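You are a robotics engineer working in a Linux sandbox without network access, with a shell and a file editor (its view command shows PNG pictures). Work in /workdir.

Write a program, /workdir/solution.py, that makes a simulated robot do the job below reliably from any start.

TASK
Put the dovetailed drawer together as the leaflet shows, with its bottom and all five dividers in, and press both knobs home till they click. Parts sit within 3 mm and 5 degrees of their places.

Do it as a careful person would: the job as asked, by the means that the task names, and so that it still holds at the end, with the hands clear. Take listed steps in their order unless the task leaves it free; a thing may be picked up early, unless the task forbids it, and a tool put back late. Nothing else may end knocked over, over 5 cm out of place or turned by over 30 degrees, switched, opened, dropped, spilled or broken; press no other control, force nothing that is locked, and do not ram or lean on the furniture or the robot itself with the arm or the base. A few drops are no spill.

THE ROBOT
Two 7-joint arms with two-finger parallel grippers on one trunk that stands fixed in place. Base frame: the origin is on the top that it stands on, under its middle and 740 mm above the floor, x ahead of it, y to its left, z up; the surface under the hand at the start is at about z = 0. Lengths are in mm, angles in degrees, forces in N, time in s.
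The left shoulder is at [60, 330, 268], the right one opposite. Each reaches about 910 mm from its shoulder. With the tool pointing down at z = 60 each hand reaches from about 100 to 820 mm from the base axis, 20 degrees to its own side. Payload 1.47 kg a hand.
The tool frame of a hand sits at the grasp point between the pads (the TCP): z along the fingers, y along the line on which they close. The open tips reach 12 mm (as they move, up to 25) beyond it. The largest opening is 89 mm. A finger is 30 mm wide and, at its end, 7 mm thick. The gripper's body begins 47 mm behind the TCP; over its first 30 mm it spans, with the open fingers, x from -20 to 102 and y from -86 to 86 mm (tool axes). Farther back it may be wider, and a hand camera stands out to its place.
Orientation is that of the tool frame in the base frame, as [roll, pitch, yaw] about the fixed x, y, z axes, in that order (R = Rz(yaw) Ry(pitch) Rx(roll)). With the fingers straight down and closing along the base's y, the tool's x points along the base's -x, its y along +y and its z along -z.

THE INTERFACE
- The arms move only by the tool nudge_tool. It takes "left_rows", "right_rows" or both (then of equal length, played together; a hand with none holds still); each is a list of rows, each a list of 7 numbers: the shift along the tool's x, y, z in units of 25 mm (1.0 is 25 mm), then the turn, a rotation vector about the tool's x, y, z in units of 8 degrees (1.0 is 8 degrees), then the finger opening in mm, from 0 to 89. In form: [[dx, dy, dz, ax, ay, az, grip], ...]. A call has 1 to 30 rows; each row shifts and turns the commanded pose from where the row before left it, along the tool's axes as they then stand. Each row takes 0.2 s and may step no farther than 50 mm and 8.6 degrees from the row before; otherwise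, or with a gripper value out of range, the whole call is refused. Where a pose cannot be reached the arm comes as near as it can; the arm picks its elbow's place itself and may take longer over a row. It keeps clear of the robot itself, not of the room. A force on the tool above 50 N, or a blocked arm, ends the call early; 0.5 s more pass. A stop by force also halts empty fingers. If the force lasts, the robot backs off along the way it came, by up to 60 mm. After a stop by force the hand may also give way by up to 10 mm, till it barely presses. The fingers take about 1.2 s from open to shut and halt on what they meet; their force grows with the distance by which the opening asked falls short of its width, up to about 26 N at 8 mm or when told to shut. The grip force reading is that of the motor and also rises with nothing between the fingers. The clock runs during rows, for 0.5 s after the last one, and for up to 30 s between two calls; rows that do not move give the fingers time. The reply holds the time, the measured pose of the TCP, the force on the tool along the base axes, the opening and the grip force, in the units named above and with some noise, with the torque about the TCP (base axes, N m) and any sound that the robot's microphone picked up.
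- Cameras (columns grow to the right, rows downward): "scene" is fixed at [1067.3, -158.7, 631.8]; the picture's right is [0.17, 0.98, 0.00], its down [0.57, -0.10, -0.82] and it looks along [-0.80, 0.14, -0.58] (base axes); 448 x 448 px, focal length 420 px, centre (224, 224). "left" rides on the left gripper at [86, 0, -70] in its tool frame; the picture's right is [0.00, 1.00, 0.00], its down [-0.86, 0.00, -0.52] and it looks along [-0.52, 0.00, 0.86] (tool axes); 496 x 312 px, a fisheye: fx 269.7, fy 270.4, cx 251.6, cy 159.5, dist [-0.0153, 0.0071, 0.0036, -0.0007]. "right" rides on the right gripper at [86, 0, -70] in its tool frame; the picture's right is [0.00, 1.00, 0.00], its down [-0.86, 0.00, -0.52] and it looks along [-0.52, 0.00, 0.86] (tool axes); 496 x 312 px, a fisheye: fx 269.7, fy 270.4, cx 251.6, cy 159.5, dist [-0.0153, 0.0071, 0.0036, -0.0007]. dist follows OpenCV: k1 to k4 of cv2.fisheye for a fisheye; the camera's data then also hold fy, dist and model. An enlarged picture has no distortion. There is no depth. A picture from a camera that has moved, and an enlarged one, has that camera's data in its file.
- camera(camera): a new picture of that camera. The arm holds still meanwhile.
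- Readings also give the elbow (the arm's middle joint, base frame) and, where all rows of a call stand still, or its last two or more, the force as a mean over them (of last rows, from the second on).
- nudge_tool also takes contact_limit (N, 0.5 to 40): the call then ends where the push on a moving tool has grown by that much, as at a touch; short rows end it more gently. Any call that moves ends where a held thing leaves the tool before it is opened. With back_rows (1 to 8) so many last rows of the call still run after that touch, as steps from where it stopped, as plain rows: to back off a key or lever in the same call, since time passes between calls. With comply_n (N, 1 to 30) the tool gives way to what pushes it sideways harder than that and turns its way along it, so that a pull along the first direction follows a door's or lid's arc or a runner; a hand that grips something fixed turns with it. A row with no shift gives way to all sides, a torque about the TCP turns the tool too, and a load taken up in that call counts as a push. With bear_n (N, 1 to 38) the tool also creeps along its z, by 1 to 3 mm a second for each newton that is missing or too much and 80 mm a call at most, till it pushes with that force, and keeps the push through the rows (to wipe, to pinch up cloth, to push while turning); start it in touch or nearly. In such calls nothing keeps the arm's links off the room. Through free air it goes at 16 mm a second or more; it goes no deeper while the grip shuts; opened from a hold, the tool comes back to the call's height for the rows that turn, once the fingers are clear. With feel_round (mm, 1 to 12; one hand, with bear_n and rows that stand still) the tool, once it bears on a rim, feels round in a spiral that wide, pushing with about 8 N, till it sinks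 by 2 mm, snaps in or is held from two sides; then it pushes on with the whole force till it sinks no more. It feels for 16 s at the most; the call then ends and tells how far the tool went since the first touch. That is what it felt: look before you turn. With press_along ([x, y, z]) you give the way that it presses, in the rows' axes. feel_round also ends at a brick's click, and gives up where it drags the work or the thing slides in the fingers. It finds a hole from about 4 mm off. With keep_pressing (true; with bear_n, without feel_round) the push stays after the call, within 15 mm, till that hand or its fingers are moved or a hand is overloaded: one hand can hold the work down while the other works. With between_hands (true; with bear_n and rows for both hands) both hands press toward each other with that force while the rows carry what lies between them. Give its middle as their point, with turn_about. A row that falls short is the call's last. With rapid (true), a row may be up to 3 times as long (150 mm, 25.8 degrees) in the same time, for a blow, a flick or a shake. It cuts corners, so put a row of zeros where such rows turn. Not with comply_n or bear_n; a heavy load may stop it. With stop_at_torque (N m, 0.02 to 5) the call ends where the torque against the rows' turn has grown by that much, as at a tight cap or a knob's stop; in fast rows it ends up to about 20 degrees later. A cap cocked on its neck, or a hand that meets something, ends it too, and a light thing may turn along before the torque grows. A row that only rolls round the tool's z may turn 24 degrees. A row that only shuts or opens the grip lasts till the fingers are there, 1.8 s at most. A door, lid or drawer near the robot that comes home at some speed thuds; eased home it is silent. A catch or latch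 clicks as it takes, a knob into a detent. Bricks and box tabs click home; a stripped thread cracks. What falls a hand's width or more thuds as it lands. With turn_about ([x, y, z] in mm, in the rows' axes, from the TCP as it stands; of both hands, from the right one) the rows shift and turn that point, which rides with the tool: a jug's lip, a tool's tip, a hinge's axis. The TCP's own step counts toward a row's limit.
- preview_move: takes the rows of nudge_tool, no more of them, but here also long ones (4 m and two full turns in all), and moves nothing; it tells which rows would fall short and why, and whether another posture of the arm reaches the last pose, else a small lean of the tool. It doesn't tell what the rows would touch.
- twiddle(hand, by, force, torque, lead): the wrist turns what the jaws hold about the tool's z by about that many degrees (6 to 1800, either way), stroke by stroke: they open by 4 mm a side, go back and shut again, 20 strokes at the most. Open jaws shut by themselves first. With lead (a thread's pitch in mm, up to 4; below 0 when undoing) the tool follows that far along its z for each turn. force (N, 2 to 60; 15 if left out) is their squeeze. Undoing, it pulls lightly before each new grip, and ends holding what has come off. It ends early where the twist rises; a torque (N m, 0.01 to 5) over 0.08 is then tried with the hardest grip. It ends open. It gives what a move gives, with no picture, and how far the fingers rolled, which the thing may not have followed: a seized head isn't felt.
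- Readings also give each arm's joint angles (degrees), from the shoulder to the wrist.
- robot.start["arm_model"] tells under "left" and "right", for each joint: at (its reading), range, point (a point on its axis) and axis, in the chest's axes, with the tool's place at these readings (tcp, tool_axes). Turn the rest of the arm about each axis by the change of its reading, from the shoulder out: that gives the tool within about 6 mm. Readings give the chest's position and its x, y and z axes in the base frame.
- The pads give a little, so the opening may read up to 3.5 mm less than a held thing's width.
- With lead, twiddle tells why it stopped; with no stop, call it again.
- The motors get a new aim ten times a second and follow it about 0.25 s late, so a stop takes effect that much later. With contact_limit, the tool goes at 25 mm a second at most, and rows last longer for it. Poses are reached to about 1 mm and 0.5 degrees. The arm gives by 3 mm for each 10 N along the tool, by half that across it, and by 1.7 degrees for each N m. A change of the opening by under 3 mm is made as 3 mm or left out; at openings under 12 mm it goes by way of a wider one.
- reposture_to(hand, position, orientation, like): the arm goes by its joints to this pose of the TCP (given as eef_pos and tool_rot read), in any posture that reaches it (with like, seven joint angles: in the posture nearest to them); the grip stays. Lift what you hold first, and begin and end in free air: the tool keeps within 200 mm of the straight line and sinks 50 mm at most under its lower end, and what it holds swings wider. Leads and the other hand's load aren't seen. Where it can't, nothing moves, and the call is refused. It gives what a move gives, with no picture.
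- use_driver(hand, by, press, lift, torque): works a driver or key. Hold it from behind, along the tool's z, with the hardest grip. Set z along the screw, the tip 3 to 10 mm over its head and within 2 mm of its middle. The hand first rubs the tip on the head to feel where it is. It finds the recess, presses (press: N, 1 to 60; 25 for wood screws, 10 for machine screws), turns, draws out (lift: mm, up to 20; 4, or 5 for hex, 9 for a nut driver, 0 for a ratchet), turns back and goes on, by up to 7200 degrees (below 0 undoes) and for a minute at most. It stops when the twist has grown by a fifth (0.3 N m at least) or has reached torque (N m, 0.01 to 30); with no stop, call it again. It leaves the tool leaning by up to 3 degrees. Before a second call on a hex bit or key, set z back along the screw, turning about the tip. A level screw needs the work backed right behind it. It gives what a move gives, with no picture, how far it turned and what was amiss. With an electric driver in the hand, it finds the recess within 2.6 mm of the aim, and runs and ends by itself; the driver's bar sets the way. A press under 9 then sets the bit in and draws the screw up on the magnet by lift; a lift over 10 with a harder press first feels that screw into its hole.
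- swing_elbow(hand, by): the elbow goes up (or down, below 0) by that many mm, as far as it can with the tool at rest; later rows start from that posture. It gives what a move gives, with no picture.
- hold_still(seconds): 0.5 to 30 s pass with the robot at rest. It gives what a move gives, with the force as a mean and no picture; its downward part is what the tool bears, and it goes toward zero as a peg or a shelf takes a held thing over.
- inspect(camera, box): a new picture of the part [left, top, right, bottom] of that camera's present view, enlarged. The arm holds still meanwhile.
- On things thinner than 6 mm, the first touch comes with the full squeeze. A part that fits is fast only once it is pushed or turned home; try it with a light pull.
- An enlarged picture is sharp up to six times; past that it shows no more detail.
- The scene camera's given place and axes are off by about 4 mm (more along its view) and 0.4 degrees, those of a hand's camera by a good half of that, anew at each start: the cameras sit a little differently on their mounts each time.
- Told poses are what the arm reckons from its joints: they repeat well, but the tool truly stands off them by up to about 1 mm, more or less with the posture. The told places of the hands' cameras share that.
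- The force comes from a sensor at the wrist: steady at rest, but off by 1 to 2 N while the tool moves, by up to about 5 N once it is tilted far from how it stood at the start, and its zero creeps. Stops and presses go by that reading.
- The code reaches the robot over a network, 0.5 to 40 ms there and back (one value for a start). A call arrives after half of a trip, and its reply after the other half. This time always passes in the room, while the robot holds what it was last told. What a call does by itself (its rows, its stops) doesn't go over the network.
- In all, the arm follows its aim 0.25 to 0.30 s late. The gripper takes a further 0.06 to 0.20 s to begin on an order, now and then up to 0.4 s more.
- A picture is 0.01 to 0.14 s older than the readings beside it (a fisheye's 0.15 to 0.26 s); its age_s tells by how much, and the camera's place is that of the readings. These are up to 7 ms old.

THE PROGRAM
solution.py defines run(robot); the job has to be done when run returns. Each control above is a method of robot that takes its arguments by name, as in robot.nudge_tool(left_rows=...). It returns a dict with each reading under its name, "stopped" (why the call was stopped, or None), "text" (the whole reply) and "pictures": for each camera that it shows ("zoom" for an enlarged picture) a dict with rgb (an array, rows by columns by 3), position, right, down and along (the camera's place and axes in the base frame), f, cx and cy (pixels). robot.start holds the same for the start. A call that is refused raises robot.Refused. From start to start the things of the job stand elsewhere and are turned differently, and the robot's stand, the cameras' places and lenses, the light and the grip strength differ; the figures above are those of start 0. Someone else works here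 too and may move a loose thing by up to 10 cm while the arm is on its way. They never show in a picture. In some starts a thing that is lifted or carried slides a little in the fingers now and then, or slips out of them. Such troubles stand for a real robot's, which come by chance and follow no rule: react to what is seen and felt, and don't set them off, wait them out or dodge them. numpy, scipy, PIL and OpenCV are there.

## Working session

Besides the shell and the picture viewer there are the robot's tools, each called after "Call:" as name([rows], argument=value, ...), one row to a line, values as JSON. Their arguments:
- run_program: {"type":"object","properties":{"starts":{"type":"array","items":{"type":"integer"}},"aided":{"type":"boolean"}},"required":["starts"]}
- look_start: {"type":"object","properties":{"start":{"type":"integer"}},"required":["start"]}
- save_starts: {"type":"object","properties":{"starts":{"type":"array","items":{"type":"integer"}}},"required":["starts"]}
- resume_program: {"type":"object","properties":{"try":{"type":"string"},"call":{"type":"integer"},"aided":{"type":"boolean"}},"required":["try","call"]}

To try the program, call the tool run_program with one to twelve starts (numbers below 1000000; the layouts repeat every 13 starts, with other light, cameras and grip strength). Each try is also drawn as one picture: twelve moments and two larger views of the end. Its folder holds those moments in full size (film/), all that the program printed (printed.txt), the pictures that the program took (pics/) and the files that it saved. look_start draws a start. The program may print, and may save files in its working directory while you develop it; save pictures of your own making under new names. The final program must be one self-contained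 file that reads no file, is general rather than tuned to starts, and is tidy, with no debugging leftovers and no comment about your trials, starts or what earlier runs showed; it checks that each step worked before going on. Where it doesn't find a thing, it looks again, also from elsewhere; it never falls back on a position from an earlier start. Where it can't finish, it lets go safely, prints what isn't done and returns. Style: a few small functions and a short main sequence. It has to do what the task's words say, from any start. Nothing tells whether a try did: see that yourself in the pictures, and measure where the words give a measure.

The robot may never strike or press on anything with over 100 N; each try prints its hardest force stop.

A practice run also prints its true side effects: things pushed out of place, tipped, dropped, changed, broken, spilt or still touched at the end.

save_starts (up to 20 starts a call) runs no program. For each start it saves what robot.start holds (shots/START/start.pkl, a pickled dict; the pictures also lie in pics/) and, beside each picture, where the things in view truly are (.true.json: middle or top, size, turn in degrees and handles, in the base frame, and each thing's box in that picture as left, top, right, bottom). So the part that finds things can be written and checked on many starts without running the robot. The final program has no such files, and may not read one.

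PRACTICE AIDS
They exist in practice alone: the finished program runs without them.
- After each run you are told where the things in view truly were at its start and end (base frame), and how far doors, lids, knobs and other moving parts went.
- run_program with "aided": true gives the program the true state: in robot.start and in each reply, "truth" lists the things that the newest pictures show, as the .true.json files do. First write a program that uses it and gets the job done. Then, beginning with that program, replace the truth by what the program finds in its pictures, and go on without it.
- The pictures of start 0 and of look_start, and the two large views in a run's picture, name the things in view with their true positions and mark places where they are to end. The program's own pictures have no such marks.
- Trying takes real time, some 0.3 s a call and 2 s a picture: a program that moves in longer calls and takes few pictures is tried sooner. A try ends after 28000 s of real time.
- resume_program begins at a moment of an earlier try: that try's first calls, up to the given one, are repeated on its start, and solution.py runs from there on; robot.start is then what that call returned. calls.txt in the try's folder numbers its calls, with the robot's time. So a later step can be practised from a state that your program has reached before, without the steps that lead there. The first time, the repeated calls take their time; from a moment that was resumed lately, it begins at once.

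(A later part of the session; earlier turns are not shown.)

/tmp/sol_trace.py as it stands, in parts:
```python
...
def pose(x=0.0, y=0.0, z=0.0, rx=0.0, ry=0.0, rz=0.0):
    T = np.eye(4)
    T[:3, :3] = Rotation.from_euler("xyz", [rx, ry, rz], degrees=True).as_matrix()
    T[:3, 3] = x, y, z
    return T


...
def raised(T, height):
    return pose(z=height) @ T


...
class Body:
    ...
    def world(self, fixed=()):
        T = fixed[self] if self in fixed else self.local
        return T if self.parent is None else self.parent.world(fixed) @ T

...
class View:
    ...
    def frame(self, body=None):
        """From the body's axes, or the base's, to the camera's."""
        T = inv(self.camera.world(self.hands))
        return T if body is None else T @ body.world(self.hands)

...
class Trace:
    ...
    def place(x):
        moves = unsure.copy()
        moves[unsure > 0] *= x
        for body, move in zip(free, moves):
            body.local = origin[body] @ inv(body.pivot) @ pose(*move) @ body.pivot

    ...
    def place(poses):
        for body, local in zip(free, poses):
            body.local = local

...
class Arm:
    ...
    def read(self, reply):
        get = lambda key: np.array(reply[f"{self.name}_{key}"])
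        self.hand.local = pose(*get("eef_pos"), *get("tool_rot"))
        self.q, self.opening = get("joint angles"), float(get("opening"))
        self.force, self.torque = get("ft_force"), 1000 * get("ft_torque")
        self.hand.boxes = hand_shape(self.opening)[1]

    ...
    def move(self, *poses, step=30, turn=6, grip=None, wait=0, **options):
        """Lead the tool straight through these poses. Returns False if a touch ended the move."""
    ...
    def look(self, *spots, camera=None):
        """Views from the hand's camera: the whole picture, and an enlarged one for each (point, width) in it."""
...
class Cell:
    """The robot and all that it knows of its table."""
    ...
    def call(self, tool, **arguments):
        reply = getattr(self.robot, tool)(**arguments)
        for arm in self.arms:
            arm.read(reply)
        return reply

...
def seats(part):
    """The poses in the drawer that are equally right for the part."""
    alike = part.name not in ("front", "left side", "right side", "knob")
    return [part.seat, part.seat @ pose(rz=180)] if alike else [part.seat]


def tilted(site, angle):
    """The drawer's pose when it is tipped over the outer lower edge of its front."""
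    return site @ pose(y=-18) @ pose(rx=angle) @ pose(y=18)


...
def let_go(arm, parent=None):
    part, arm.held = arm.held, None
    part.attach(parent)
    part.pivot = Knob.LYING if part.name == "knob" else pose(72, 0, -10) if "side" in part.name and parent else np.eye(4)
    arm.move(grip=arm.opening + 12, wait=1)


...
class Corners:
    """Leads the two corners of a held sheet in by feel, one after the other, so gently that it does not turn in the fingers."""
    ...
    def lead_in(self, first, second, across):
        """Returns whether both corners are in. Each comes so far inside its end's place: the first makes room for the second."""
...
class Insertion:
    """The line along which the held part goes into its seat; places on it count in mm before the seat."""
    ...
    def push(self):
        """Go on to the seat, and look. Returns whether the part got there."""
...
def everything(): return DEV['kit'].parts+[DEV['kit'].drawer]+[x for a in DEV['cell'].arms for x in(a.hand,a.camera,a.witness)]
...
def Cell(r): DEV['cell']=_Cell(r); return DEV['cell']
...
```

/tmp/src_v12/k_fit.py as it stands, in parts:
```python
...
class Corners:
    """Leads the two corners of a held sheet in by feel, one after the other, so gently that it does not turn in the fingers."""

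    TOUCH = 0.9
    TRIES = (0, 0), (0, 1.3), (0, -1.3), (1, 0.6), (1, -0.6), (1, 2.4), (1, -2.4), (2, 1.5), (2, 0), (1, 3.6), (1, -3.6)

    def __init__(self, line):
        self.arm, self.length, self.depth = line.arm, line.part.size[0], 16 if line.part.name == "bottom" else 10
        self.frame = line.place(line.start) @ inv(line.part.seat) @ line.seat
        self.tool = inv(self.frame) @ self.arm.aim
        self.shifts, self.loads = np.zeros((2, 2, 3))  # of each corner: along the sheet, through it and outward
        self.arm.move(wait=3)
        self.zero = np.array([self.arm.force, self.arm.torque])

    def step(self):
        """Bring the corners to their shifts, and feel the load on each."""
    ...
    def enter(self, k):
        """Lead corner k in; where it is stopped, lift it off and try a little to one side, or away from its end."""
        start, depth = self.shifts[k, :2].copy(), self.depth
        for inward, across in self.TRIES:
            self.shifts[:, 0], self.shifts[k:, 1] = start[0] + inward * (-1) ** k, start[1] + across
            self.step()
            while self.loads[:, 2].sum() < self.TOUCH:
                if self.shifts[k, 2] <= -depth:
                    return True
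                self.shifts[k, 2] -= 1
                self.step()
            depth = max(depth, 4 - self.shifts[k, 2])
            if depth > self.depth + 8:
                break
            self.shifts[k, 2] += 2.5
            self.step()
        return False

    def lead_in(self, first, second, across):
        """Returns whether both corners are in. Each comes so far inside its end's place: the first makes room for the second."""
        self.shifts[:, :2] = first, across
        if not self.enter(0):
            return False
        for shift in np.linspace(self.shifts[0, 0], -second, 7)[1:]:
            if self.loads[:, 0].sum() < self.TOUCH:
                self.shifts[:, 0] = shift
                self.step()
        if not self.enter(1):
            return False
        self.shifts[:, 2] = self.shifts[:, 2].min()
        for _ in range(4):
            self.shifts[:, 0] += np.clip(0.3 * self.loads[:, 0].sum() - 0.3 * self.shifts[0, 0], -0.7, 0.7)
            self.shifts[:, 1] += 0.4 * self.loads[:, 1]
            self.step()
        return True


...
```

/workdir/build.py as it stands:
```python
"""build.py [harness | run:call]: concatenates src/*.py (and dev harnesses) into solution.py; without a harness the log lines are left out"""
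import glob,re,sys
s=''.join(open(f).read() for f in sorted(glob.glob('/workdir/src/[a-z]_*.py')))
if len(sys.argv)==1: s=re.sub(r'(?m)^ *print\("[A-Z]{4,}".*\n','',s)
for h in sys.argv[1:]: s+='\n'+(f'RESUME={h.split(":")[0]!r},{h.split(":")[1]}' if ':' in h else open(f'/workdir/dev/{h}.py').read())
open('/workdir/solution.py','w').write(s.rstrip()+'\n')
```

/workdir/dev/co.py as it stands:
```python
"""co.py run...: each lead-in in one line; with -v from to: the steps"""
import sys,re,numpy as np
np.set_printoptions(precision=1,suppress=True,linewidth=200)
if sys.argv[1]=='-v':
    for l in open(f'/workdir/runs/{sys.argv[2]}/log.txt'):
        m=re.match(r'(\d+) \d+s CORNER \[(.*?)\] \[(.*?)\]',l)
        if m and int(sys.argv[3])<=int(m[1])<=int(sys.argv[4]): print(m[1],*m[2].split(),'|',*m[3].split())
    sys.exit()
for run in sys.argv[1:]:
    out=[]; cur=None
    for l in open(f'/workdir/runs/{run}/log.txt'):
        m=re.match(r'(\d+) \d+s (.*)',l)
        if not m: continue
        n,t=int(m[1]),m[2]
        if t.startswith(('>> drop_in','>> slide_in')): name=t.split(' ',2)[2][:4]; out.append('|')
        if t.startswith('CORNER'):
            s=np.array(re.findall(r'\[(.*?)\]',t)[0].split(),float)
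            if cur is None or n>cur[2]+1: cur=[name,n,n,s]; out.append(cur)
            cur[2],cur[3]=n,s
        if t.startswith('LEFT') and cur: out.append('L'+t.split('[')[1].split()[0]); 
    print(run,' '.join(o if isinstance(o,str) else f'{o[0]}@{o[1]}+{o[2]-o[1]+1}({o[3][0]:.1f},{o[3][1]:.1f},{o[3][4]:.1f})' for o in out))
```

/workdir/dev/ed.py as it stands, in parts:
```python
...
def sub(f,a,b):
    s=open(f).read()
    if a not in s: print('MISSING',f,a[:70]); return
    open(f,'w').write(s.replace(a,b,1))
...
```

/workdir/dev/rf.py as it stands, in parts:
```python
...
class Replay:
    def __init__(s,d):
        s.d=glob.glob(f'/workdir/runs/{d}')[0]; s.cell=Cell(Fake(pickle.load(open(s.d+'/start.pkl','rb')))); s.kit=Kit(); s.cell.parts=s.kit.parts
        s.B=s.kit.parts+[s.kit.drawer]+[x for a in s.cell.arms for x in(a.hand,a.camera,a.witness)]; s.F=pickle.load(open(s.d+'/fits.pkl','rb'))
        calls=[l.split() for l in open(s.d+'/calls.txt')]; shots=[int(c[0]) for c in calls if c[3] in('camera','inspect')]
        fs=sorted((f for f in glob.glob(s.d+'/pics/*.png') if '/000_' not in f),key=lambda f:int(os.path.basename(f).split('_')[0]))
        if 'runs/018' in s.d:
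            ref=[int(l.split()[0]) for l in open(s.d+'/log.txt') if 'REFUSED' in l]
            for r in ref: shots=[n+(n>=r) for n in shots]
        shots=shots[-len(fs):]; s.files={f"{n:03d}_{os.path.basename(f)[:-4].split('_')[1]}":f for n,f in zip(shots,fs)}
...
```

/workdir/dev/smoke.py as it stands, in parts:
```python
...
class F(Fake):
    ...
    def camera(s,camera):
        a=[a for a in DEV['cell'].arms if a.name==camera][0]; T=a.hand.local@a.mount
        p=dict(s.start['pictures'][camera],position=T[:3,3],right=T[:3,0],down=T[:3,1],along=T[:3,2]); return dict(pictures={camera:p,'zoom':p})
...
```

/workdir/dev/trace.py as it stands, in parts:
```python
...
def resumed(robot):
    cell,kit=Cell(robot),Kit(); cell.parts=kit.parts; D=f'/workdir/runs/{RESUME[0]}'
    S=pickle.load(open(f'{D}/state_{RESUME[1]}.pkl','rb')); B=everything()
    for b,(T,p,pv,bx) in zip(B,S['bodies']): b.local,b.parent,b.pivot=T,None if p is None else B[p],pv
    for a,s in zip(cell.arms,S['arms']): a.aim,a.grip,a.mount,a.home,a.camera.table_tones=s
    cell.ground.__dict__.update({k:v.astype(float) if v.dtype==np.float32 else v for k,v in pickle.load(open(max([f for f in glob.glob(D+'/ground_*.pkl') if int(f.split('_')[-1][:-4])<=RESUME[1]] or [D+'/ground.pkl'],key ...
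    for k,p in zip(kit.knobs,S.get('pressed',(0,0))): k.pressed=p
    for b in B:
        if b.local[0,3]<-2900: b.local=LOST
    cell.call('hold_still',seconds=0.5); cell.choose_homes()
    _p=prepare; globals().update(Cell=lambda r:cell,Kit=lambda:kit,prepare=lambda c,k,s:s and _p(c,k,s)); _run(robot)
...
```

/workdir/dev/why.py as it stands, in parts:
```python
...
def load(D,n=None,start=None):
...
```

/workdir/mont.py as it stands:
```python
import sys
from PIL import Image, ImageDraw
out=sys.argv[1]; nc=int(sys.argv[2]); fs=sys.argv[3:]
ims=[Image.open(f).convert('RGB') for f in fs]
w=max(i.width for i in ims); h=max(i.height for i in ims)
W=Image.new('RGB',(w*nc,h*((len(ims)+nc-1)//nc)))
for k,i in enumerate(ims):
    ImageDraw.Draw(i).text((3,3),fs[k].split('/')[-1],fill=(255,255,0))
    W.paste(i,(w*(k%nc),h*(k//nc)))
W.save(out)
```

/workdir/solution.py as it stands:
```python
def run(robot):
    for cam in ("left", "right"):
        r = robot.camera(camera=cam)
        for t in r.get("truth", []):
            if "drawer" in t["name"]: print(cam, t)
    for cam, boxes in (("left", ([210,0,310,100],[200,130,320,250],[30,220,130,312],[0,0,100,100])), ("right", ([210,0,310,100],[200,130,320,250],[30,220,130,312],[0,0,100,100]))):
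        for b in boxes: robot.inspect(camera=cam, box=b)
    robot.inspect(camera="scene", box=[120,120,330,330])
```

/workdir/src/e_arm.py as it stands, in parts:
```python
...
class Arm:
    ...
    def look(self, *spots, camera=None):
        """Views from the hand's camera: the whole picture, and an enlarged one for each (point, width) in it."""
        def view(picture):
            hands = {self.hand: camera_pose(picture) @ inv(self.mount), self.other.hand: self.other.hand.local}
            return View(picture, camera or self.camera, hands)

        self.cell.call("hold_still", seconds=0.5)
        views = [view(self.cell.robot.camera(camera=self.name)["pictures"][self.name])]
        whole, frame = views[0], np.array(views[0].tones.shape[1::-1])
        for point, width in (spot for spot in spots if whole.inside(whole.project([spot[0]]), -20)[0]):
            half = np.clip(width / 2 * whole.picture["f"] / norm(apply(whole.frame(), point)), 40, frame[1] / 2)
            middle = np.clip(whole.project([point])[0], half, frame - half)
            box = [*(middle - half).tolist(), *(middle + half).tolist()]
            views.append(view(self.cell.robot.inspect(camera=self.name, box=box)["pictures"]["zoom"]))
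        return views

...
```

Call:
resume_program(try="042_start141", call=614, aided=true)

```text
start 141: the program ran to its end; ended at 1066 s after 11 calls; force stops 0; side effects: dr front is still touched; dr bottom is still touched; picture: runs/043_start141/film.png
truly, at the start (base frame, mm): oak drawer front middle [208.0, -66.0, 31.0], turned -103.0 degrees; left drawer side middle [366.0, -177.0, 31.0], turned -84.0 degrees; right drawer side middle [349.0, -274.0, 31.0], turned -89.0 degrees; drawer back middle [278.0, -359.0, 25.0], turned 2.0 degrees; plywood drawer bottom middle [379.0, 160.0, 84.0], turned -99.0 degrees; long divider middle [311.0, 171.0, 32.0], turned -99.0 degrees; long divider middle [347.0, 165.0, 32.0], turned -99.0 degrees; short divider middle [204.0, 187.0, 32.0], turned -99.0 degrees; short divider middle [240.0, 182.0, 32.0], turned -99.0 degrees; short divider middle [275.0, 176.0, 32.0], turned -99.0 degrees; walnut knob middle [93.0, -186.0, 10.0], turned -166.0 degrees; walnut knob middle [120.0, -95.0, 10.0], turned -164.0 degrees; divider rack middle [293.0, 174.0, 13.0], turned -99.0 degrees; dovetailed drawer leaflet middle [555.0, -149.0, 133.0], turned -90.0 degrees; cup hinge middle [395.0, 397.0, 38.0], turned -99.0 degrees; cup hinge middle [315.0, 397.0, 38.0], turned -78.0 degrees
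truly, at the end (base frame, mm): oak drawer front middle [338.0, -137.0, 30.0], turned 0.0 degrees; left drawer side middle [238.0, -72.0, 74.0], turned 0.0 degrees; right drawer side middle [436.0, -71.0, 70.0], turned 0.0 degrees; drawer back middle [278.0, -359.0, 25.0], turned 2.0 degrees; plywood drawer bottom middle [331.0, 49.0, 148.0], turned 2.0 degrees; long divider middle [311.0, 171.0, 32.0], turned -99.0 degrees; long divider middle [347.0, 165.0, 32.0], turned -99.0 degrees; short divider middle [204.0, 187.0, 32.0], turned -99.0 degrees; short divider middle [240.0, 182.0, 32.0], turned -99.0 degrees; short divider middle [275.0, 176.0, 32.0], turned -99.0 degrees; knob block middle [185.0, -270.0, 8.0], turned -90.0 degrees; divider rack middle [293.0, 174.0, 13.0], turned -99.0 degrees; dovetailed drawer leaflet middle [555.0, -149.0, 133.0], turned -90.0 degrees; cup hinge middle [315.0, 397.0, 38.0], turned -78.0 degrees; cup hinge middle [395.0, 397.0, 38.0], turned -99.0 degrees; hinge cover middle [232.0, 397.0, 5.0], turned -84.0 degrees
left {'name': 'oak drawer front', 'centre': [338.0, -137.0, 30.0], 'size': [232.0, 62.0, 18.0], 'yaw': 0.0, 'tilt': 130, 'foot_top_z': [0.0, 60.0]}
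left {'name': 'left drawer side', 'centre': [238.0, -72.0, 74.0], 'size': [14.0, 152.0, 62.0], 'yaw': 0.0, 'tilt': 41, 'foot_top_z': [0.0, 147.0]}
left {'name': 'right drawer side', 'centre': [436.0, -71.0, 70.0], 'size': [14.0, 152.0, 62.0], 'yaw': 0.0, 'tilt': 38, 'foot_top_z': [-1.0, 141.0]}
left {'name': 'drawer back', 'centre': [278.0, -359.0, 25.0], 'size': [193.0, 12.0, 50.0], 'yaw': 2.0, 'tilt': 0, 'foot_top_z': [0.0, 50.0]}
left {'name': 'plywood drawer bottom', 'centre': [331.0, 49.0, 148.0], 'size': [193.0, 143.0, 5.0], 'yaw': 2.0, 'tilt': 38, 'foot_top_z': [98.0, 198.0]}
left {'name': 'dovetailed drawer leaflet', 'centre': [555.0, -149.0, 133.0], 'size': [420.0, 193.0, 265.0], 'yaw': -90.0, 'tilt': 0, 'foot_top_z': [0.0, 265.0]}
right {'name': 'oak drawer front', 'centre': [338.0, -137.0, 30.0], 'size': [232.0, 62.0, 18.0], 'yaw': 0.0, 'tilt': 130, 'foot_top_z': [0.0, 60.0]}
right {'name': 'left drawer side', 'centre': [238.0, -72.0, 74.0], 'size': [14.0, 152.0, 62.0], 'yaw': 0.0, 'tilt': 41, 'foot_top_z': [0.0, 147.0]}
right {'name': 'right drawer side', 'centre': [436.0, -71.0, 70.0], 'size': [14.0, 152.0, 62.0], 'yaw': 0.0, 'tilt': 38, 'foot_top_z': [-1.0, 141.0]}
right {'name': 'drawer back', 'centre': [278.0, -359.0, 25.0], 'size': [193.0, 12.0, 50.0], 'yaw': 2.0, 'tilt': 0, 'foot_top_z': [0.0, 50.0]}
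right {'name': 'plywood drawer bottom', 'centre': [331.0, 49.0, 148.0], 'size': [193.0, 143.0, 5.0], 'yaw': 2.0, 'tilt': 38, 'foot_top_z': [98.0, 198.0]}
right {'name': 'dovetailed drawer leaflet', 'centre': [555.0, -149.0, 133.0], 'size': [420.0, 193.0, 265.0], 'yaw': -90.0, 'tilt': 0, 'foot_top_z': [0.0, 265.0]}
```

```bash
cd /workdir; cp /tmp/sol_trace.py solution.py; ls runs/043_start141/pics | tail -12; python3 mont.py pics/m.png 4 $(ls runs/043_start141/pics/*.png | sort -t/ -k4 -n | tail -11)
```

```text
669_zoom.json
669_zoom.png
670_zoom.json
670_zoom.png
671_zoom.json
671_zoom.png
672_zoom.json
672_zoom.png
673_zoom.json
673_zoom.png
674_zoom.json
674_zoom.png
```

View /workdir/pics/m.png

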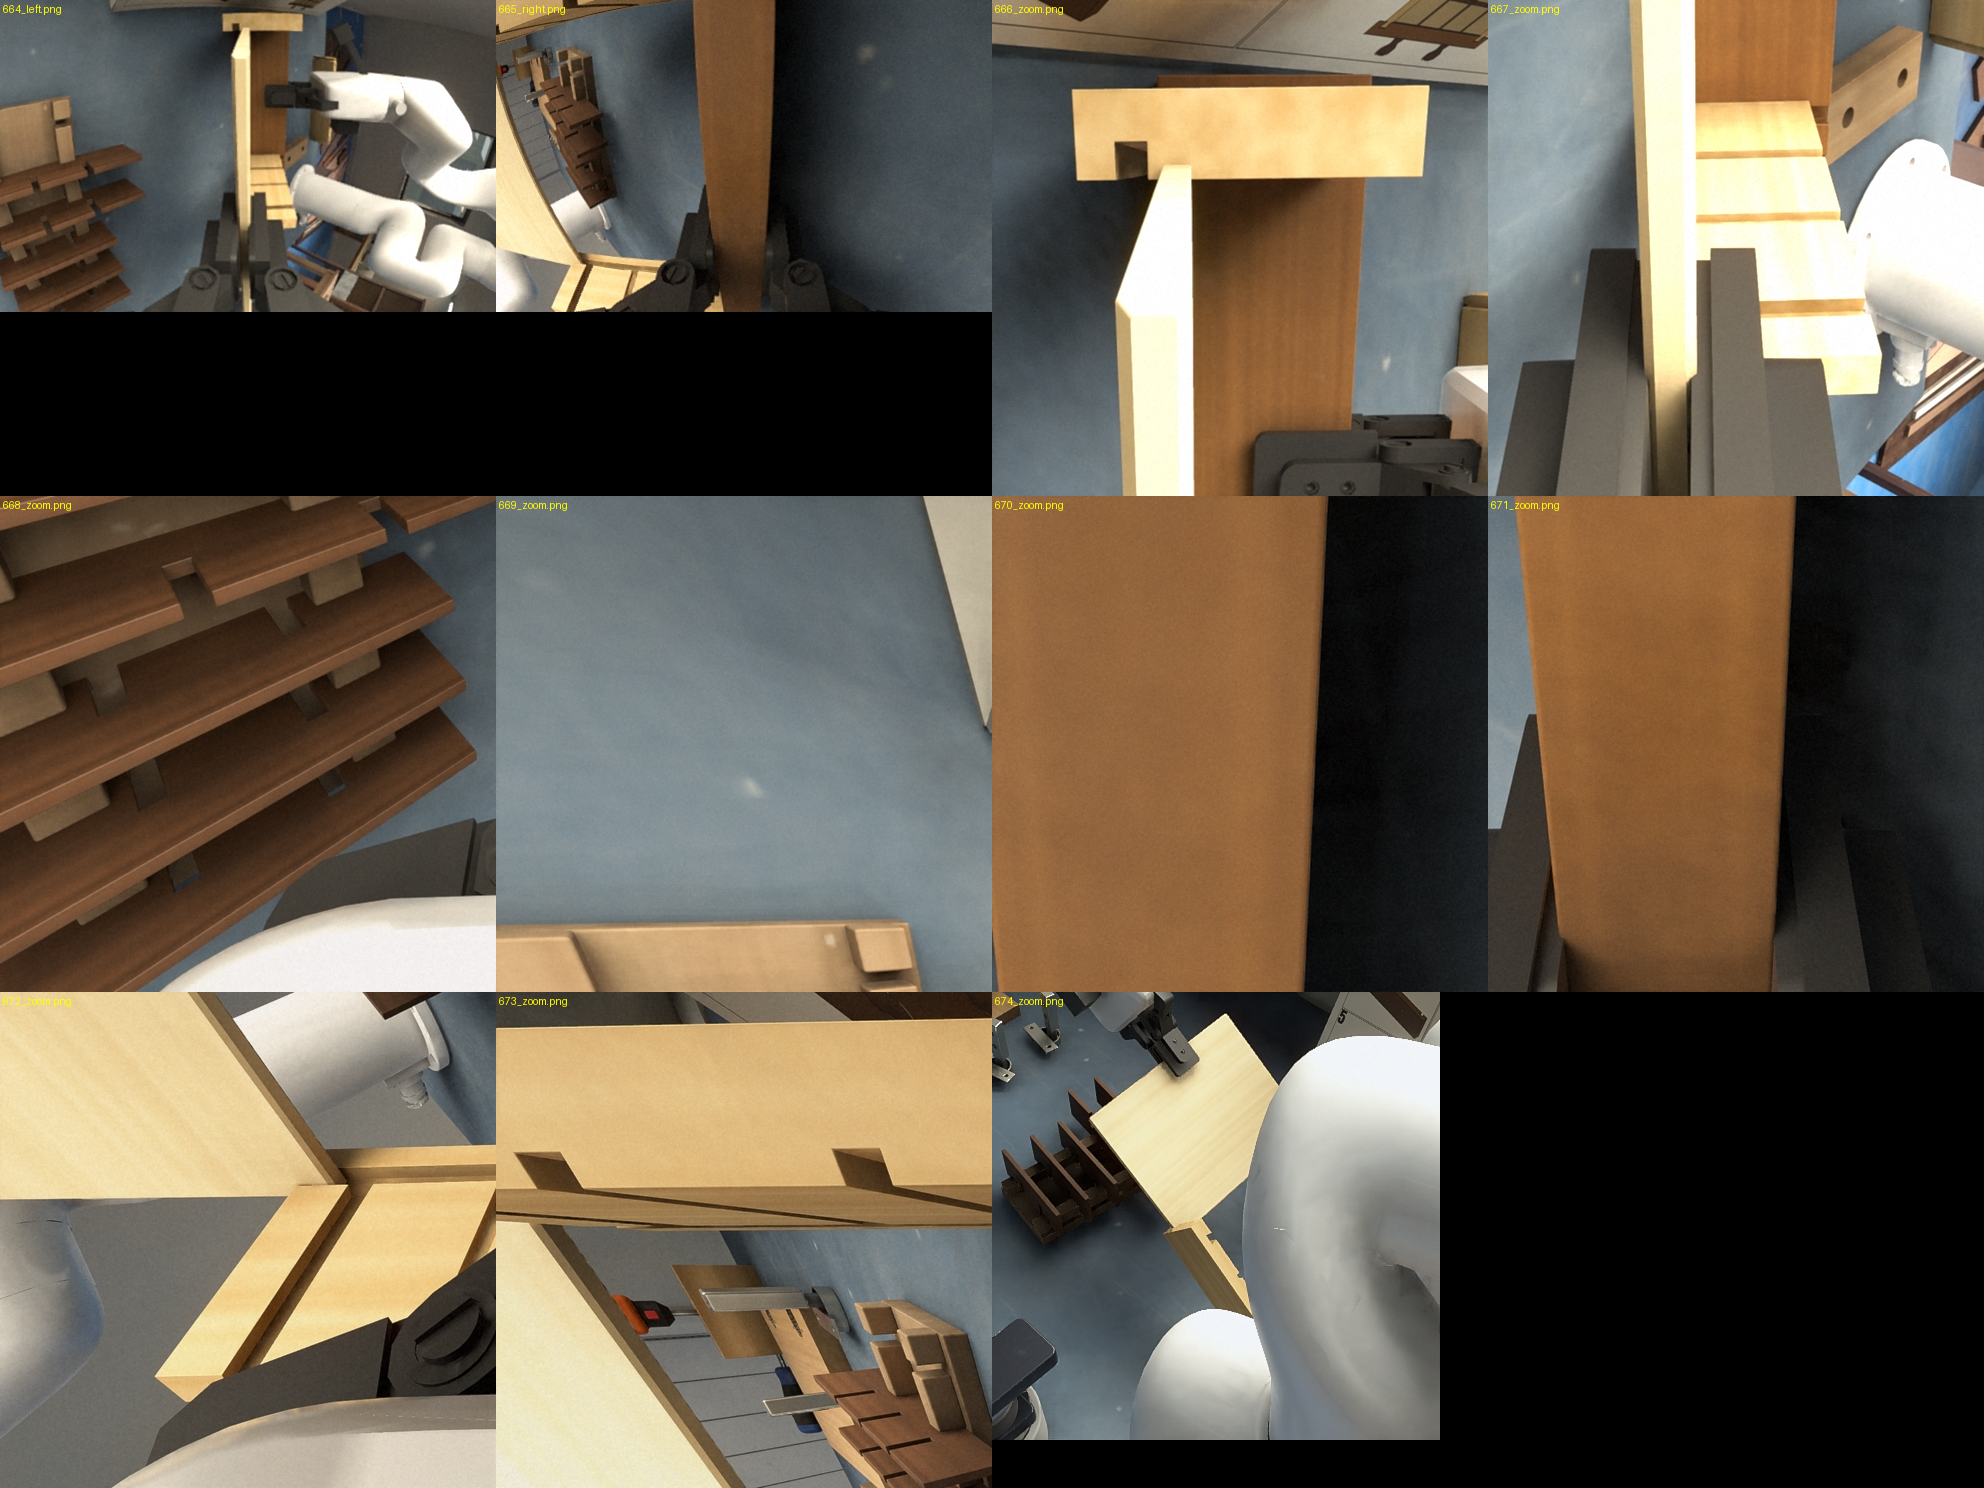

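```bash
cd /workdir; awk '$1>=548 && $1<=602' runs/042_start141/log.txt | grep -a "nudge" | cut -c1-150
```

```text
549 987s    nudge l n13 lim7 pos [358.1 121.3 206.3] rot [128.    0.   -0.4] F [0.4 0.2 0. ] M [0.15, 0.01, -0.09] o 4.8 q [ 24 -25 -14 156  60  55 -2
558 1000s    nudge l n1 limNone pos [358.7 115.3 200.9] rot [128.    0.   -0.4] F [ 0.3 -0.2  0.1] M [0.2, 0.01, -0.09] o 4.8 q [ 25 -24 -13 156  61  
567 1003s    nudge l n1 limNone pos [359.8 114.5 200.8] rot [128.    0.   -0.4] F [ 0.4 -0.2  0. ] M [0.18, 0.02, -0.1] o 4.8 q [ 25 -23 -13 156  62  
568 1004s    nudge l n1 limNone pos [358.9 115.5 200.3] rot [128.    0.   -0.4] F [0.4 0.1 0. ] M [0.17, 0.02, -0.09] o 4.8 q [ 25 -24 -13 156  62  54
569 1005s    nudge l n1 limNone pos [359.  115.4 200.3] rot [128.    0.   -0.4] F [ 0.4  0.1 -0.1] M [0.15, 0.01, -0.09] o 4.8 q [ 25 -24 -13 156  62 
570 1006s    nudge l n1 limNone pos [358.  114.5 200.6] rot [128.    0.   -0.4] F [ 0.4 -0.1  0. ] M [0.18, 0.01, -0.1] o 4.8 q [ 25 -24 -13 156  62  
571 1007s    nudge l n3 limNone pos [358.2 114.6 200.7] rot [128.    0.   -0.4] F [ 0.3 -0.3  0. ] M [0.19, 0.0, -0.08] o 4.8 q [ 25 -24 -13 156  62  
572 1008s    nudge l n4 limNone pos [360.8 115.4 200.7] rot [128.    0.   -0.4] F [ 0.2 -0.3 -0.1] M [0.18, 0.0, -0.08] o 4.8 q [ 25 -23 -13 156  62  
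573 1010s    nudge l n4 limNone pos [360.  114.5 200.2] rot [128.    0.   -0.4] F [ 0.1 -0.2 -0.3] M [0.14, -0.02, -0.06] o 4.8 q [ 25 -23 -13 156  62
574 1011s    nudge l n4 limNone pos [359.7 114.4 199.7] rot [128.1  -0.3  -0.2] F [ 0.2 -0.3 -0.1] M [0.18, -0.01, -0.07] o 4.8 q [ 25 -24 -13 156  62
575 1012s    nudge l n4 limNone pos [358.9 113.8 199.4] rot [127.8  -0.6   0.3] F [ 0.3 -0.2  0. ] M [0.18, 0.01, -0.08] o 4.8 q [ 25 -24 -13 156  63 
576 1014s    nudge l n4 limNone pos [358.9 113.8 199.3] rot [127.8  -0.6   0.3] F [ 0.3 -0.1 -0.1] M [0.17, 0.01, -0.09] o 4.8 q [ 25 -24 -13 156  63 
577 1015s    nudge l n4 limNone pos [357.5 113.5 199.2] rot [128.3  -1.    0.3] F [0.7 0.1 0. ] M [0.14, 0.04, -0.13] o 4.8 q [ 25 -25 -12 157  63  52
578 1016s    nudge l n4 limNone pos [356.4 112.8 198.9] rot [128.1  -1.4   0.8] F [ 0.6 -0.4 -0.2] M [0.18, 0.04, -0.12] o 4.8 q [ 25 -25 -12 158  63 
579 1018s    nudge l n4 limNone pos [356.4 112.8 198.8] rot [128.1  -1.4   0.8] F [ 0.5 -0.3 -0.2] M [0.16, 0.04, -0.11] o 4.8 q [ 25 -25 -12 158  63 
580 1019s    nudge l n4 limNone pos [355.  112.8 198.4] rot [128.2  -1.4   1.3] F [-0.1  0.  -0.2] M [0.15, -0.03, -0.04] o 4.8 q [ 25 -26 -12 158  64
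581 1021s    nudge l n4 limNone pos [354.3 112.1 197.7] rot [128.2  -1.8   1.6] F [ 0.2 -0.1 -0.2] M [0.25, -0.02, -0.1] o 4.8 q [ 26 -26 -11 159  64 
582 1022s    nudge l n4 limNone pos [354.3 112.2 197.8] rot [128.2  -1.9   1.6] F [ 0.1 -0.2 -0.2] M [0.26, -0.02, -0.09] o 4.8 q [ 26 -26 -11 159  64
583 1023s    nudge l n4 limNone pos [353.5 111.4 197.4] rot [128.   -2.3   2.1] F [ 0.4  0.  -0.4] M [0.22, 0.01, -0.14] o 4.8 q [ 26 -27 -11 159  65 
584 1025s    nudge l n4 limNone pos [352.1 111.3 196.9] rot [128.   -2.3   2.1] F [ 0.4  0.  -0.2] M [0.24, -0.01, -0.11] o 4.8 q [ 26 -27 -11 160  65
585 1026s    nudge l n4 limNone pos [351.1 110.7 196.7] rot [128.1  -2.3   2.6] F [ 0.4  0.4 -0.7] M [0.15, -0.01, -0.12] o 4.8 q [ 26 -28 -11 160  66
586 1028s    nudge l n4 limNone pos [351.  110.8 196.4] rot [127.9  -2.7   2.5] F [ 0.2  0.5 -0.3] M [0.19, 0.0, -0.12] o 4.8 q [ 26 -28 -11 160  66  
587 1029s    nudge l n4 limNone pos [350.2 110.  196.1] rot [128.1  -2.8   3. ] F [ 0.5  0.3 -0.4] M [0.2, 0.02, -0.14] o 4.8 q [ 26 -28 -10 161  66  
588 1030s    nudge l n4 limNone pos [349.1 109.9 195.9] rot [128.1  -2.8   3. ] F [ 0.8  0.2 -0.3] M [0.21, 0.03, -0.17] o 4.8 q [ 26 -28 -10 161  66 
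589 1032s    nudge l n4 limNone pos [349.  109.9 195.8] rot [128.1  -2.8   3. ] F [ 0.9  0.1 -0.4] M [0.22, 0.04, -0.18] o 4.8 q [ 26 -28 -10 161  66 
590 1033s    nudge l n4 limNone pos [347.3 110.  196. ] rot [128.1  -2.8   3. ] F [ 0.6  0.1 -0.4] M [0.22, 0.02, -0.14] o 4.8 q [ 26 -29 -10 161  66 
591 1034s    nudge l n4 limNone pos [346.  110.  195.6] rot [128.1  -2.8   3. ] F [ 0.4  0.2 -0.3] M [0.21, 0.0, -0.12] o 4.8 q [ 26 -29 -10 162  66  
592 1036s    nudge l n4 limNone pos [345.9 110.  195.5] rot [128.1  -2.8   3. ] F [ 0.5  0.2 -0.4] M [0.2, 0.01, -0.13] o 4.8 q [ 26 -29 -10 162  66  
593 1037s    nudge l n4 limNone pos [344.4 110.2 196.1] rot [128.1  -2.8   3. ] F [ 0.7  0.3 -0.7] M [0.18, 0.0, -0.15] o 4.8 q [ 26 -30 -10 162  66  
594 1038s    nudge l n4 limNone pos [343.3 110.  195.3] rot [128.1  -2.8   3. ] F [ 0.9  0.2 -0.4] M [0.24, 0.02, -0.16] o 4.8 q [ 26 -30 -10 162  66 
595 1040s    nudge l n4 limNone pos [343.3 110.  195.3] rot [128.1  -2.8   3. ] F [ 0.8  0.1 -0.4] M [0.24, 0.01, -0.15] o 5.2 q [ 26 -30 -10 162  66 
596 1041s    nudge l n4 limNone pos [343.9 109.6 195.3] rot [128.1  -2.8   3. ] F [ 0.7  0.3 -0.5] M [0.2, 0.01, -0.16] o 5.2 q [ 26 -30 -10 162  67  
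597 1043s    nudge l n4 limNone pos [344.8 108.6 195. ] rot [128.1  -2.8   3. ] F [ 0.6 -0.1 -0.7] M [0.21, 0.0, -0.14] o 4.8 q [ 26 -29 -10 162  67  
598 1044s    nudge l n4 limNone pos [346.4 108.7 194.6] rot [128.   -2.5   2.4] F [ 0.1  0.4 -0.6] M [0.16, -0.03, -0.09] o 4.8 q [ 26 -28 -10 161  66
599 1045s    nudge l n4 limNone pos [346.4 108.7 194.6] rot [128.   -2.5   2.4] F [ 0.1  0.4 -0.7] M [0.16, -0.05, -0.08] o 4.8 q [ 26 -28 -10 161  66
600 1047s    nudge l n4 limNone pos [347.2 108.2 194.4] rot [127.9  -2.3   2. ] F [ 0.2  0.4 -0.4] M [0.26, -0.06, -0.04] o 4.8 q [ 26 -28 -11 160  66
601 1048s    nudge l n4 limNone pos [348.  107.7 194.1] rot [127.9  -2.2   2. ] F [ 0.4  1.1 -0.2] M [0.27, -0.01, -0.08] o 4.8 q [ 26 -27 -11 160  66
602 1050s    nudge l n4 limNone pos [345.7 108.5 194.9] rot [128.1  -2.3   2.5] F [ 0.5  0.  -0.8] M [0.19, -0.02, -0.11] o 4.8 q [ 26 -28 -10 161  66
```

```bash
cd /workdir; cat > /tmp/e2.py <<'EOF'
exec(open('dev/ed.py').read())
f='src/k_fit.py'
sub(f,'''(2, 1.5), (2, 0), (1, 3.6), (1, -3.6)
''','''(2, 1.5), (2, 0), (1, 3.6), (1, -3.6)
    SUNK = 5.4, 6.7, 8, 9.2  # a side of the tipped drawer can slide down in its socket, till its tail is on the table
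''')
sub(f,'''        self.arm, self.length, self.depth = line.arm, line.part.size[0], 16 if line.part.name == "bottom" else 10
''','''        self.arm, self.length = line.arm, line.part.size[0]
        self.depth, self.levels = (16, self.SUNK) if line.part.name == "bottom" else (10, ())
''')
sub(f,'''        for inward, across in self.TRIES:
''','''        for inward, across in [*self.TRIES, *[(1, level - start[1]) for level in self.levels if k]]:
''')
sub(f,'''        self.shifts[:, 2] = self.shifts[:, 2].min()
''','''        self.shifts[:, 2] = self.shifts[:, 2].min()
        for _ in range(6) if self.shifts[1, 1] > self.shifts[0, 1] + 4 else ():
            if self.loads[1, 1] < 1.5:
                self.shifts[1, 1] -= (self.shifts[1, 1] - self.shifts[0, 1]) / 5
                self.step()
''')
EOF
python3 /tmp/e2.py; cat > dev/stop.py <<'EOF'
_di=drop_in
def drop_in(c,k,p):
    if p in k.dividers: raise SystemError('enough')
    return _di(c,k,p)
EOF
ls runs/042_start141/state*; python3 build.py trace stop 042_start141:501; tail -12 solution.py | cut -c1-100
```

```text
runs/042_start141/state_1038.pkl
runs/042_start141/state_1104.pkl
runs/042_start141/state_1217.pkl
runs/042_start141/state_126.pkl
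runs/042_start141/state_1328.pkl
runs/042_start141/state_1430.pkl
runs/042_start141/state_1542.pkl
runs/042_start141/state_1650.pkl
runs/042_start141/state_1742.pkl
runs/042_start141/state_1846.pkl
runs/042_start141/state_307.pkl
runs/042_start141/state_366.pkl
runs/042_start141/state_430.pkl
runs/042_start141/state_501.pkl
runs/042_start141/state_654.pkl
runs/042_start141/state_783.pkl
runs/042_start141/state_926.pkl
    try: (resumed if 'RESUME' in globals() else _run)(DEV['spy'])
    except Exception as e: say('ENDED',DEV['spy'].n,repr(e)); log(traceback.format_exc())
    c=DEV['cell']; pickle.dump(FITS,open('fits.pkl','wb'))
    pickle.dump([({k:v for k,v in w.picture.items() if k!='rgb'},w.camera.parent.name,{b.name:T for 
    builtins.print('calls',DEV['spy'].n,'t',DEV['spy'].t)

_di=drop_in
def drop_in(c,k,p):
    if p in k.dividers: raise SystemError('enough')
    return _di(c,k,p)

RESUME='042_start141',501
```

Call:
resume_program(try="042_start141", call=501, aided=true)

```text
start 141: the program ran to its end; ended at 1188 s after 204 calls; force stops 0; side effects: none; picture: runs/044_start141/film.png
truly, at the start (base frame, mm): oak drawer front middle [208.0, -66.0, 31.0], turned -103.0 degrees; left drawer side middle [366.0, -177.0, 31.0], turned -84.0 degrees; right drawer side middle [349.0, -274.0, 31.0], turned -89.0 degrees; drawer back middle [278.0, -359.0, 25.0], turned 2.0 degrees; plywood drawer bottom middle [379.0, 160.0, 84.0], turned -99.0 degrees; long divider middle [311.0, 171.0, 32.0], turned -99.0 degrees; long divider middle [347.0, 165.0, 32.0], turned -99.0 degrees; short divider middle [204.0, 187.0, 32.0], turned -99.0 degrees; short divider middle [240.0, 182.0, 32.0], turned -99.0 degrees; short divider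 middle [275.0, 176.0, 32.0], turned -99.0 degrees; walnut knob middle [93.0, -186.0, 10.0], turned -166.0 degrees; walnut knob middle [120.0, -95.0, 10.0], turned -164.0 degrees; divider rack middle [293.0, 174.0, 13.0], turned -99.0 degrees; dovetailed drawer leaflet middle [555.0, -149.0, 133.0], turned -90.0 degrees; cup hinge middle [395.0, 397.0, 38.0], turned -99.0 degrees; cup hinge middle [315.0, 397.0, 38.0], turned -78.0 degrees
truly, at the end (base frame, mm): oak drawer front middle [337.0, -116.0, 31.0], turned 0.0 degrees; left drawer side middle [240.0, -38.0, 31.0], turned -1.0 degrees; right drawer side middle [436.0, -39.0, 31.0], turned -1.0 degrees; drawer back middle [339.0, 18.0, 37.0], turned 180.0 degrees; plywood drawer bottom middle [339.0, -35.0, 10.0], turned 0.0 degrees; long divider middle [311.0, 171.0, 32.0], turned -99.0 degrees; long divider middle [347.0, 165.0, 32.0], turned -99.0 degrees; short divider middle [204.0, 187.0, 32.0], turned -99.0 degrees; short divider middle [240.0, 182.0, 32.0], turned -99.0 degrees; short divider middle [275.0, 176.0, 32.0], turned -99.0 degrees; walnut knob middle [93.0, -186.0, 10.0], turned -166.0 degrees; walnut knob middle [121.0, -98.0, 10.0], turned -115.0 degrees; divider rack middle [293.0, 174.0, 13.0], turned -99.0 degrees; cup hinge middle [315.0, 397.0, 38.0], turned -78.0 degrees; cup hinge middle [395.0, 397.0, 38.0], turned -99.0 degrees; dovetailed drawer leaflet middle [555.0, -149.0, 133.0], turned -90.0 degrees
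ENDED 705 SystemError('enough')
calls 705 t 1187.7
```

```bash
cd /workdir; python3 dev/co.py 044_start141; python3 dev/co.py -v 044_start141 500 700 | tail -42;  grep -a "LEFT\|tilt" runs/044_start141/log.txt | cut -c1-160 | tail -42 | head -30
```

```text
044_start141 | bott@574+44(-0.7,1.3,1.2) L4.1 | L-0.7
576 3.1 0.6 -2. 3.1 0.6 0. | -0.2 0. -0.2 -0.2 0. 0.6
577 3.1 0.6 -3. 3.1 0.6 0. | -0. 0. 0.1 -0. 0.1 0.
578 3.1 0.6 -4. 3.1 0.6 0. | -0. -0. 0.3 -0. -0.1 0.2
579 3.1 0.6 -5. 3.1 0.6 0. | -0.1 0. -0.1 -0.1 0. 0.3
580 3.1 0.6 -6. 3.1 0.6 0. | -0.1 -0.1 -0. -0.1 -0.1 0.5
581 3.1 0.6 -7. 3.1 0.6 0. | -0.1 0. 0. -0.1 -0.1 0.3
582 3.1 0.6 -8. 3.1 0.6 0. | 0. 0.1 0.3 0. -0. -0.1
583 3.1 0.6 -9. 3.1 0.6 0. | -0.1 0.3 -0.2 -0.1 0.1 0.4
584 3.1 0.6 -10. 3.1 0.6 0. | 0.1 0.4 0.7 0.1 0.1 -0.5
585 3.1 0.6 -11. 3.1 0.6 0. | 0.1 0.1 0.6 0.1 -0.1 -0.2
586 3.1 0.6 -12. 3.1 0.6 0. | 0.1 0.2 0.6 0.1 -0. -0.5
587 3.1 0.6 -13. 3.1 0.6 0. | 0.1 0.3 0.7 0.1 -0. -0.5
588 3.1 0.6 -14. 3.1 0.6 0. | -0.2 0.2 -0.3 -0.2 -0. 0.3
589 3.1 0.6 -15. 3.1 0.6 0. | 0. 0.4 0.2 0. 0.2 -0.3
590 3.1 0.6 -16. 3.1 0.6 0. | 0.1 0.3 0.4 0.1 -0. -0.2
591 2.2 0.6 -16. 2.2 0.6 0. | 0.2 0.5 0.7 0.2 0.1 -0.5
592 1.3 0.6 -16. 1.3 0.6 0. | 0.1 0.2 0.6 0.1 -0. -0.3
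593 0.4 0.6 -16. 0.4 0.6 0. | -0. 0.2 0.1 -0. -0. 0.1
594 -0.4 0.6 -16. -0.4 0.6 0. | -0. 0.4 0.1 -0. 0. 0.2
595 -1.3 0.6 -16. -1.3 0.6 0. | 0.2 0.6 0.7 0.2 0.2 -0.4
596 -2.2 0.6 -16. -2.2 0.6 0. | 0.1 0.8 0.3 0.1 0.2 -0.3
597 -2.2 0.6 -16. -2.2 0.6 0. | 0.2 0.7 0.5 0.2 0.2 -0.4
598 -2.2 0.6 -16. -2.2 0.6 -1. | 0.1 0.6 0.4 0.1 0.2 -0.4
599 -2.2 0.6 -16. -2.2 0.6 -2. | 0.2 0.5 0.6 0.2 -0. -0.5
600 -2.2 0.6 -16. -2.2 0.6 -3. | 0.1 0.5 0.7 0.1 -0. -0.3
601 -2.2 0.6 -16. -2.2 0.6 -4. | 0.1 0.5 0.3 0.1 0. -0.3
602 -2.2 0.6 -16. -2.2 0.6 -5. | 0.1 0.8 0.5 0.1 0.1 -0.1
603 -2.2 0.6 -16. -2.2 0.6 -6. | 0.1 0.4 0.5 0.1 0. -0.
604 -2.2 0.6 -16. -2.2 0.6 -7. | 0.1 0.6 0.1 0.1 0. -0.3
605 -2.2 0.6 -16. -2.2 0.6 -8. | -0.1 0.4 -0.3 -0.1 0. 0.3
606 -2.2 0.6 -16. -2.2 0.6 -9. | -0. 0.4 -0.1 -0. 0.4 -0.
607 -2.2 0.6 -16. -2.2 0.6 -10. | -0.1 0.3 -0.2 -0.1 0.2 0.1
608 -2.2 0.6 -16. -2.2 0.6 -11. | -0.2 0.3 -0.5 -0.2 0.1 0.5
609 -2.2 0.6 -16. -2.2 0.6 -12. | 0. 0.4 0.2 0. 0.3 -0.
610 -2.2 0.6 -16. -2.2 0.6 -13. | 0.1 0.3 0.5 0.1 0.3 -0.1
611 -2.2 0.6 -16. -2.2 0.6 -14. | 0.1 0.4 0.1 0.1 0.2 0.
612 -2.2 0.6 -16. -2.2 0.6 -15. | 0.2 0.5 0.4 0.2 0.4 -0.4
613 -2.2 0.6 -16. -2.2 0.6 -16. | 0. 0.6 -0.2 0. 0.3 -0.
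614 -1.5 0.8 -16. -1.5 0.7 -16. | -0.1 0.3 -0.3 -0.1 0.3 0.3
615 -1.1 0.9 -16. -1.1 0.9 -16. | -0.1 0.4 -0.3 -0.1 0.3 0.4
616 -0.8 1.1 -16. -0.8 1. -16. | -0.2 0.4 -0.5 -0.2 0.4 0.3
617 -0.7 1.3 -16. -0.7 1.2 -16. | -0.2 0.4 -0.4 -0.2 0.4 0.3
675 1148s        bottom 0.80 err [-0.9 -0.2  0.8] yaw 0.5 tilt 0
675 1148s        front 0.88 err [-0.5  0.2  0.1] yaw -0.5 tilt 90
675 1148s        left side 0.88 err [1.1 0.5 0.2] yaw 0.3 tilt 0
675 1148s        right side 0.93 err [0.4 0.6 0.2] yaw 0.3 tilt 0
675 1148s        back 0.63 err [ 0.3  0.2 -1.2] yaw -0.4 tilt 0
675 1148s        bottom 0.79 err [-0.8 -0.2  0.8] yaw 0.5 tilt 0
675 1148s        front 0.88 err [-0.5  0.3  0.2] yaw -0.5 tilt 90
675 1148s        left side 0.89 err [1.1 0.5 0.2] yaw 0.3 tilt 0
675 1148s        right side 0.63 err [0.5 0.1 0.2] yaw -0.1 tilt 0
675 1148s        back 0.67 err [ 0.3  0.2 -0.5] yaw -0.3 tilt 0
675 1148s        bottom 0.83 err [-0.8 -0.2  0.8] yaw 0.5 tilt 0
675 1148s        front 0.86 err [-0.5  0.3  0.2] yaw -0.5 tilt 90
675 1148s        left side 0.87 err [1.1 0.5 0.2] yaw 0.2 tilt 0
675 1148s        right side 0.93 err [0.5 0.6 0.2] yaw 0.3 tilt 0
675 1148s        back 0.72 err [ 0.2  0.1 -0.8] yaw -0.3 tilt 0
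675 1148s        bottom 0.82 err [-0.9 -0.2  0.8] yaw 0.5 tilt 0
684 1163s        front 0.85 err [-0.8  0.4  0.2] yaw -0.5 tilt 90
684 1163s        left side 0.85 err [1.2 0.8 0.3] yaw 0.2 tilt 0
684 1163s        right side 0.92 err [0.6 0.9 0.3] yaw 0.3 tilt 0
684 1163s        back 0.72 err [ 1.3 -0.3  0.3] yaw -0.3 tilt 0
684 1163s        bottom 0.72 err [-1.2 -0.3  0.9] yaw 0.5 tilt 0
694 1177s        front 0.88 err [-0.1  1.  -0.1] yaw -0.2 tilt 90
694 1177s        left side 0.89 err [ 0.4  0.3 -0. ] yaw 0.3 tilt 0
694 1177s        right side 0.87 err [ 0.7  0.3 -0. ] yaw 0.4 tilt 0
694 1177s        back 0.80 err [ 0.5 -0.2 -0.7] yaw -0.4 tilt 0
694 1177s        bottom 0.53 err [-1.8  0.   0.5] yaw -0.2 tilt 0
694 1177s        front 0.84 err [-0.3  1.5  0.2] yaw -0.5 tilt 90
694 1177s        left side 0.85 err [1.4 0.3 0.3] yaw 0.3 tilt 0
694 1177s        right side 0.87 err [0.7 0.3 0.3] yaw 0.3 tilt 0
694 1177s        back 0.81 err [ 0.4 -0.3 -0.6] yaw -0.4 tilt 0
```

```bash
cd /workdir; cat > dev/sunk.py <<'EOF'
def resumed(robot):
    cell,kit=Cell(robot),Kit(); cell.parts=kit.parts; D=f'/workdir/runs/{RESUME[0]}'
    S=pickle.load(open(f'{D}/state_501.pkl','rb')); B=everything()
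    site=S['bodies'][B.index(kit.drawer)][0]
    for b,(T,p,pv,bx) in zip(B,pickle.load(open(D+'/fits.pkl','rb'))[60]['after']): b.local,b.parent,b.pivot=T,None if p is None else B[p],pv
    for a,s in zip(cell.arms,S['arms']): a.aim,a.grip,a.mount,a.home,a.camera.table_tones=s
    cell.call('hold_still',seconds=0.5); DEV['on']=True
    arm,holder=cell.arms
    for a in cell.arms: a.aim,a.grip=a.hand.local,0
    arm.held,holder.held,holder.watching=kit.bottom,kit.drawer,True
    line=Insertion.__new__(Insertion); line.arm,line.kit,line.part,line.start,line.out=arm,kit,kit.bottom,150,np.array([0,1.,0])
    line.seat=min(seats(kit.bottom),key=lambda s:gap(kit.drawer.world()@s,kit.bottom.world())[1])
    c=Corners.__new__(Corners); c.arm,c.length,c.depth,c.levels=arm,193,16,Corners.SUNK
    c.frame=line.place(150)@inv(kit.bottom.seat)@line.seat if 0 else line.place(150)@inv(line.part.seat)@line.seat
    c.shifts=np.array([[-3.2,.6,-16],[-3.2,1.2,-5.5]]); c.loads=np.zeros((2,3))
    _,sw,le=np.degrees((c.shifts[1]-c.shifts[0])/193)
    c.tool=inv(c.frame@pose(*c.shifts.mean(0),ry=-le,rz=sw))@arm.aim
    c.zero=np.array([[.3,-.3,0],[190,0,-80.]])
    c.shifts[1,2]=-2; c.step(); c.TRIES=()
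    e=c.enter; c.enter=lambda k:k==0 or e(k)
    say('lead',c.lead_in(-2.2,2.2,.6),c.shifts)
    ok=line.push(); say('push',ok)
    if not ok: return
    let_go(arm,kit.drawer); arm.move(arm.aim@pose(z=-60),step=10); arm.move(raised(arm.aim,60))
    H=inv(tilted(site,40))@holder.aim
    holder.move(*[tilted(site,a)@H for a in range(40,-1,-2)]); holder.held=None
    holder.move(grip=32,wait=1); holder.move(raised(holder.aim,130)); holder.look()
EOF
python3 build.py trace sunk 042_start141:614
```

```text
(no output)
```

Call:
resume_program(try="042_start141", call=614, aided=true)

```text
start 141: the program ran to its end; ended at 1172 s after 66 calls; force stops 0; side effects: none; picture: runs/045_start141/film.png
truly, at the start (base frame, mm): oak drawer front middle [208.0, -66.0, 31.0], turned -103.0 degrees; left drawer side middle [366.0, -177.0, 31.0], turned -84.0 degrees; right drawer side middle [349.0, -274.0, 31.0], turned -89.0 degrees; drawer back middle [278.0, -359.0, 25.0], turned 2.0 degrees; plywood drawer bottom middle [379.0, 160.0, 84.0], turned -99.0 degrees; long divider middle [311.0, 171.0, 32.0], turned -99.0 degrees; long divider middle [347.0, 165.0, 32.0], turned -99.0 degrees; short divider middle [204.0, 187.0, 32.0], turned -99.0 degrees; short divider middle [240.0, 182.0, 32.0], turned -99.0 degrees; short divider middle [275.0, 176.0, 32.0], turned -99.0 degrees; walnut knob middle [93.0, -186.0, 10.0], turned -166.0 degrees; walnut knob middle [120.0, -95.0, 10.0], turned -164.0 degrees; divider rack middle [293.0, 174.0, 13.0], turned -99.0 degrees; dovetailed drawer leaflet middle [555.0, -149.0, 133.0], turned -90.0 degrees; cup hinge middle [395.0, 397.0, 38.0], turned -99.0 degrees; cup hinge middle [315.0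, 397.0, 38.0], turned -78.0 degrees
truly, at the end (base frame, mm): oak drawer front middle [337.0, -115.0, 31.0], turned 0.0 degrees; left drawer side middle [239.0, -38.0, 31.0], turned 0.0 degrees; right drawer side middle [435.0, -38.0, 31.0], turned 0.0 degrees; drawer back middle [278.0, -359.0, 25.0], turned 2.0 degrees; plywood drawer bottom middle [338.0, -34.0, 10.0], turned 0.0 degrees; long divider middle [311.0, 171.0, 32.0], turned -99.0 degrees; long divider middle [347.0, 165.0, 32.0], turned -99.0 degrees; short divider middle [204.0, 187.0, 32.0], turned -99.0 degrees; short divider middle [240.0, 182.0, 32.0], turned -99.0 degrees; short divider middle [275.0, 176.0, 32.0], turned -99.0 degrees; walnut knob middle [121.0, -98.0, 10.0], turned -115.0 degrees; dovetailed drawer leaflet middle [555.0, -149.0, 133.0], turned -90.0 degrees; divider rack middle [293.0, 174.0, 13.0], turned -99.0 degrees; knob block middle [185.0, -270.0, 8.0], turned -90.0 degrees; cup hinge middle [395.0, 397.0, 38.0], turned -99.0 degrees; cup hinge middle [315.0, 397.0, 38.0], turned -78.0 degrees
lead True [[ -0.9   1.5 -16.5]
 [ -0.9   3.6 -16.5]]
push True
calls 680 t 1172.1
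```

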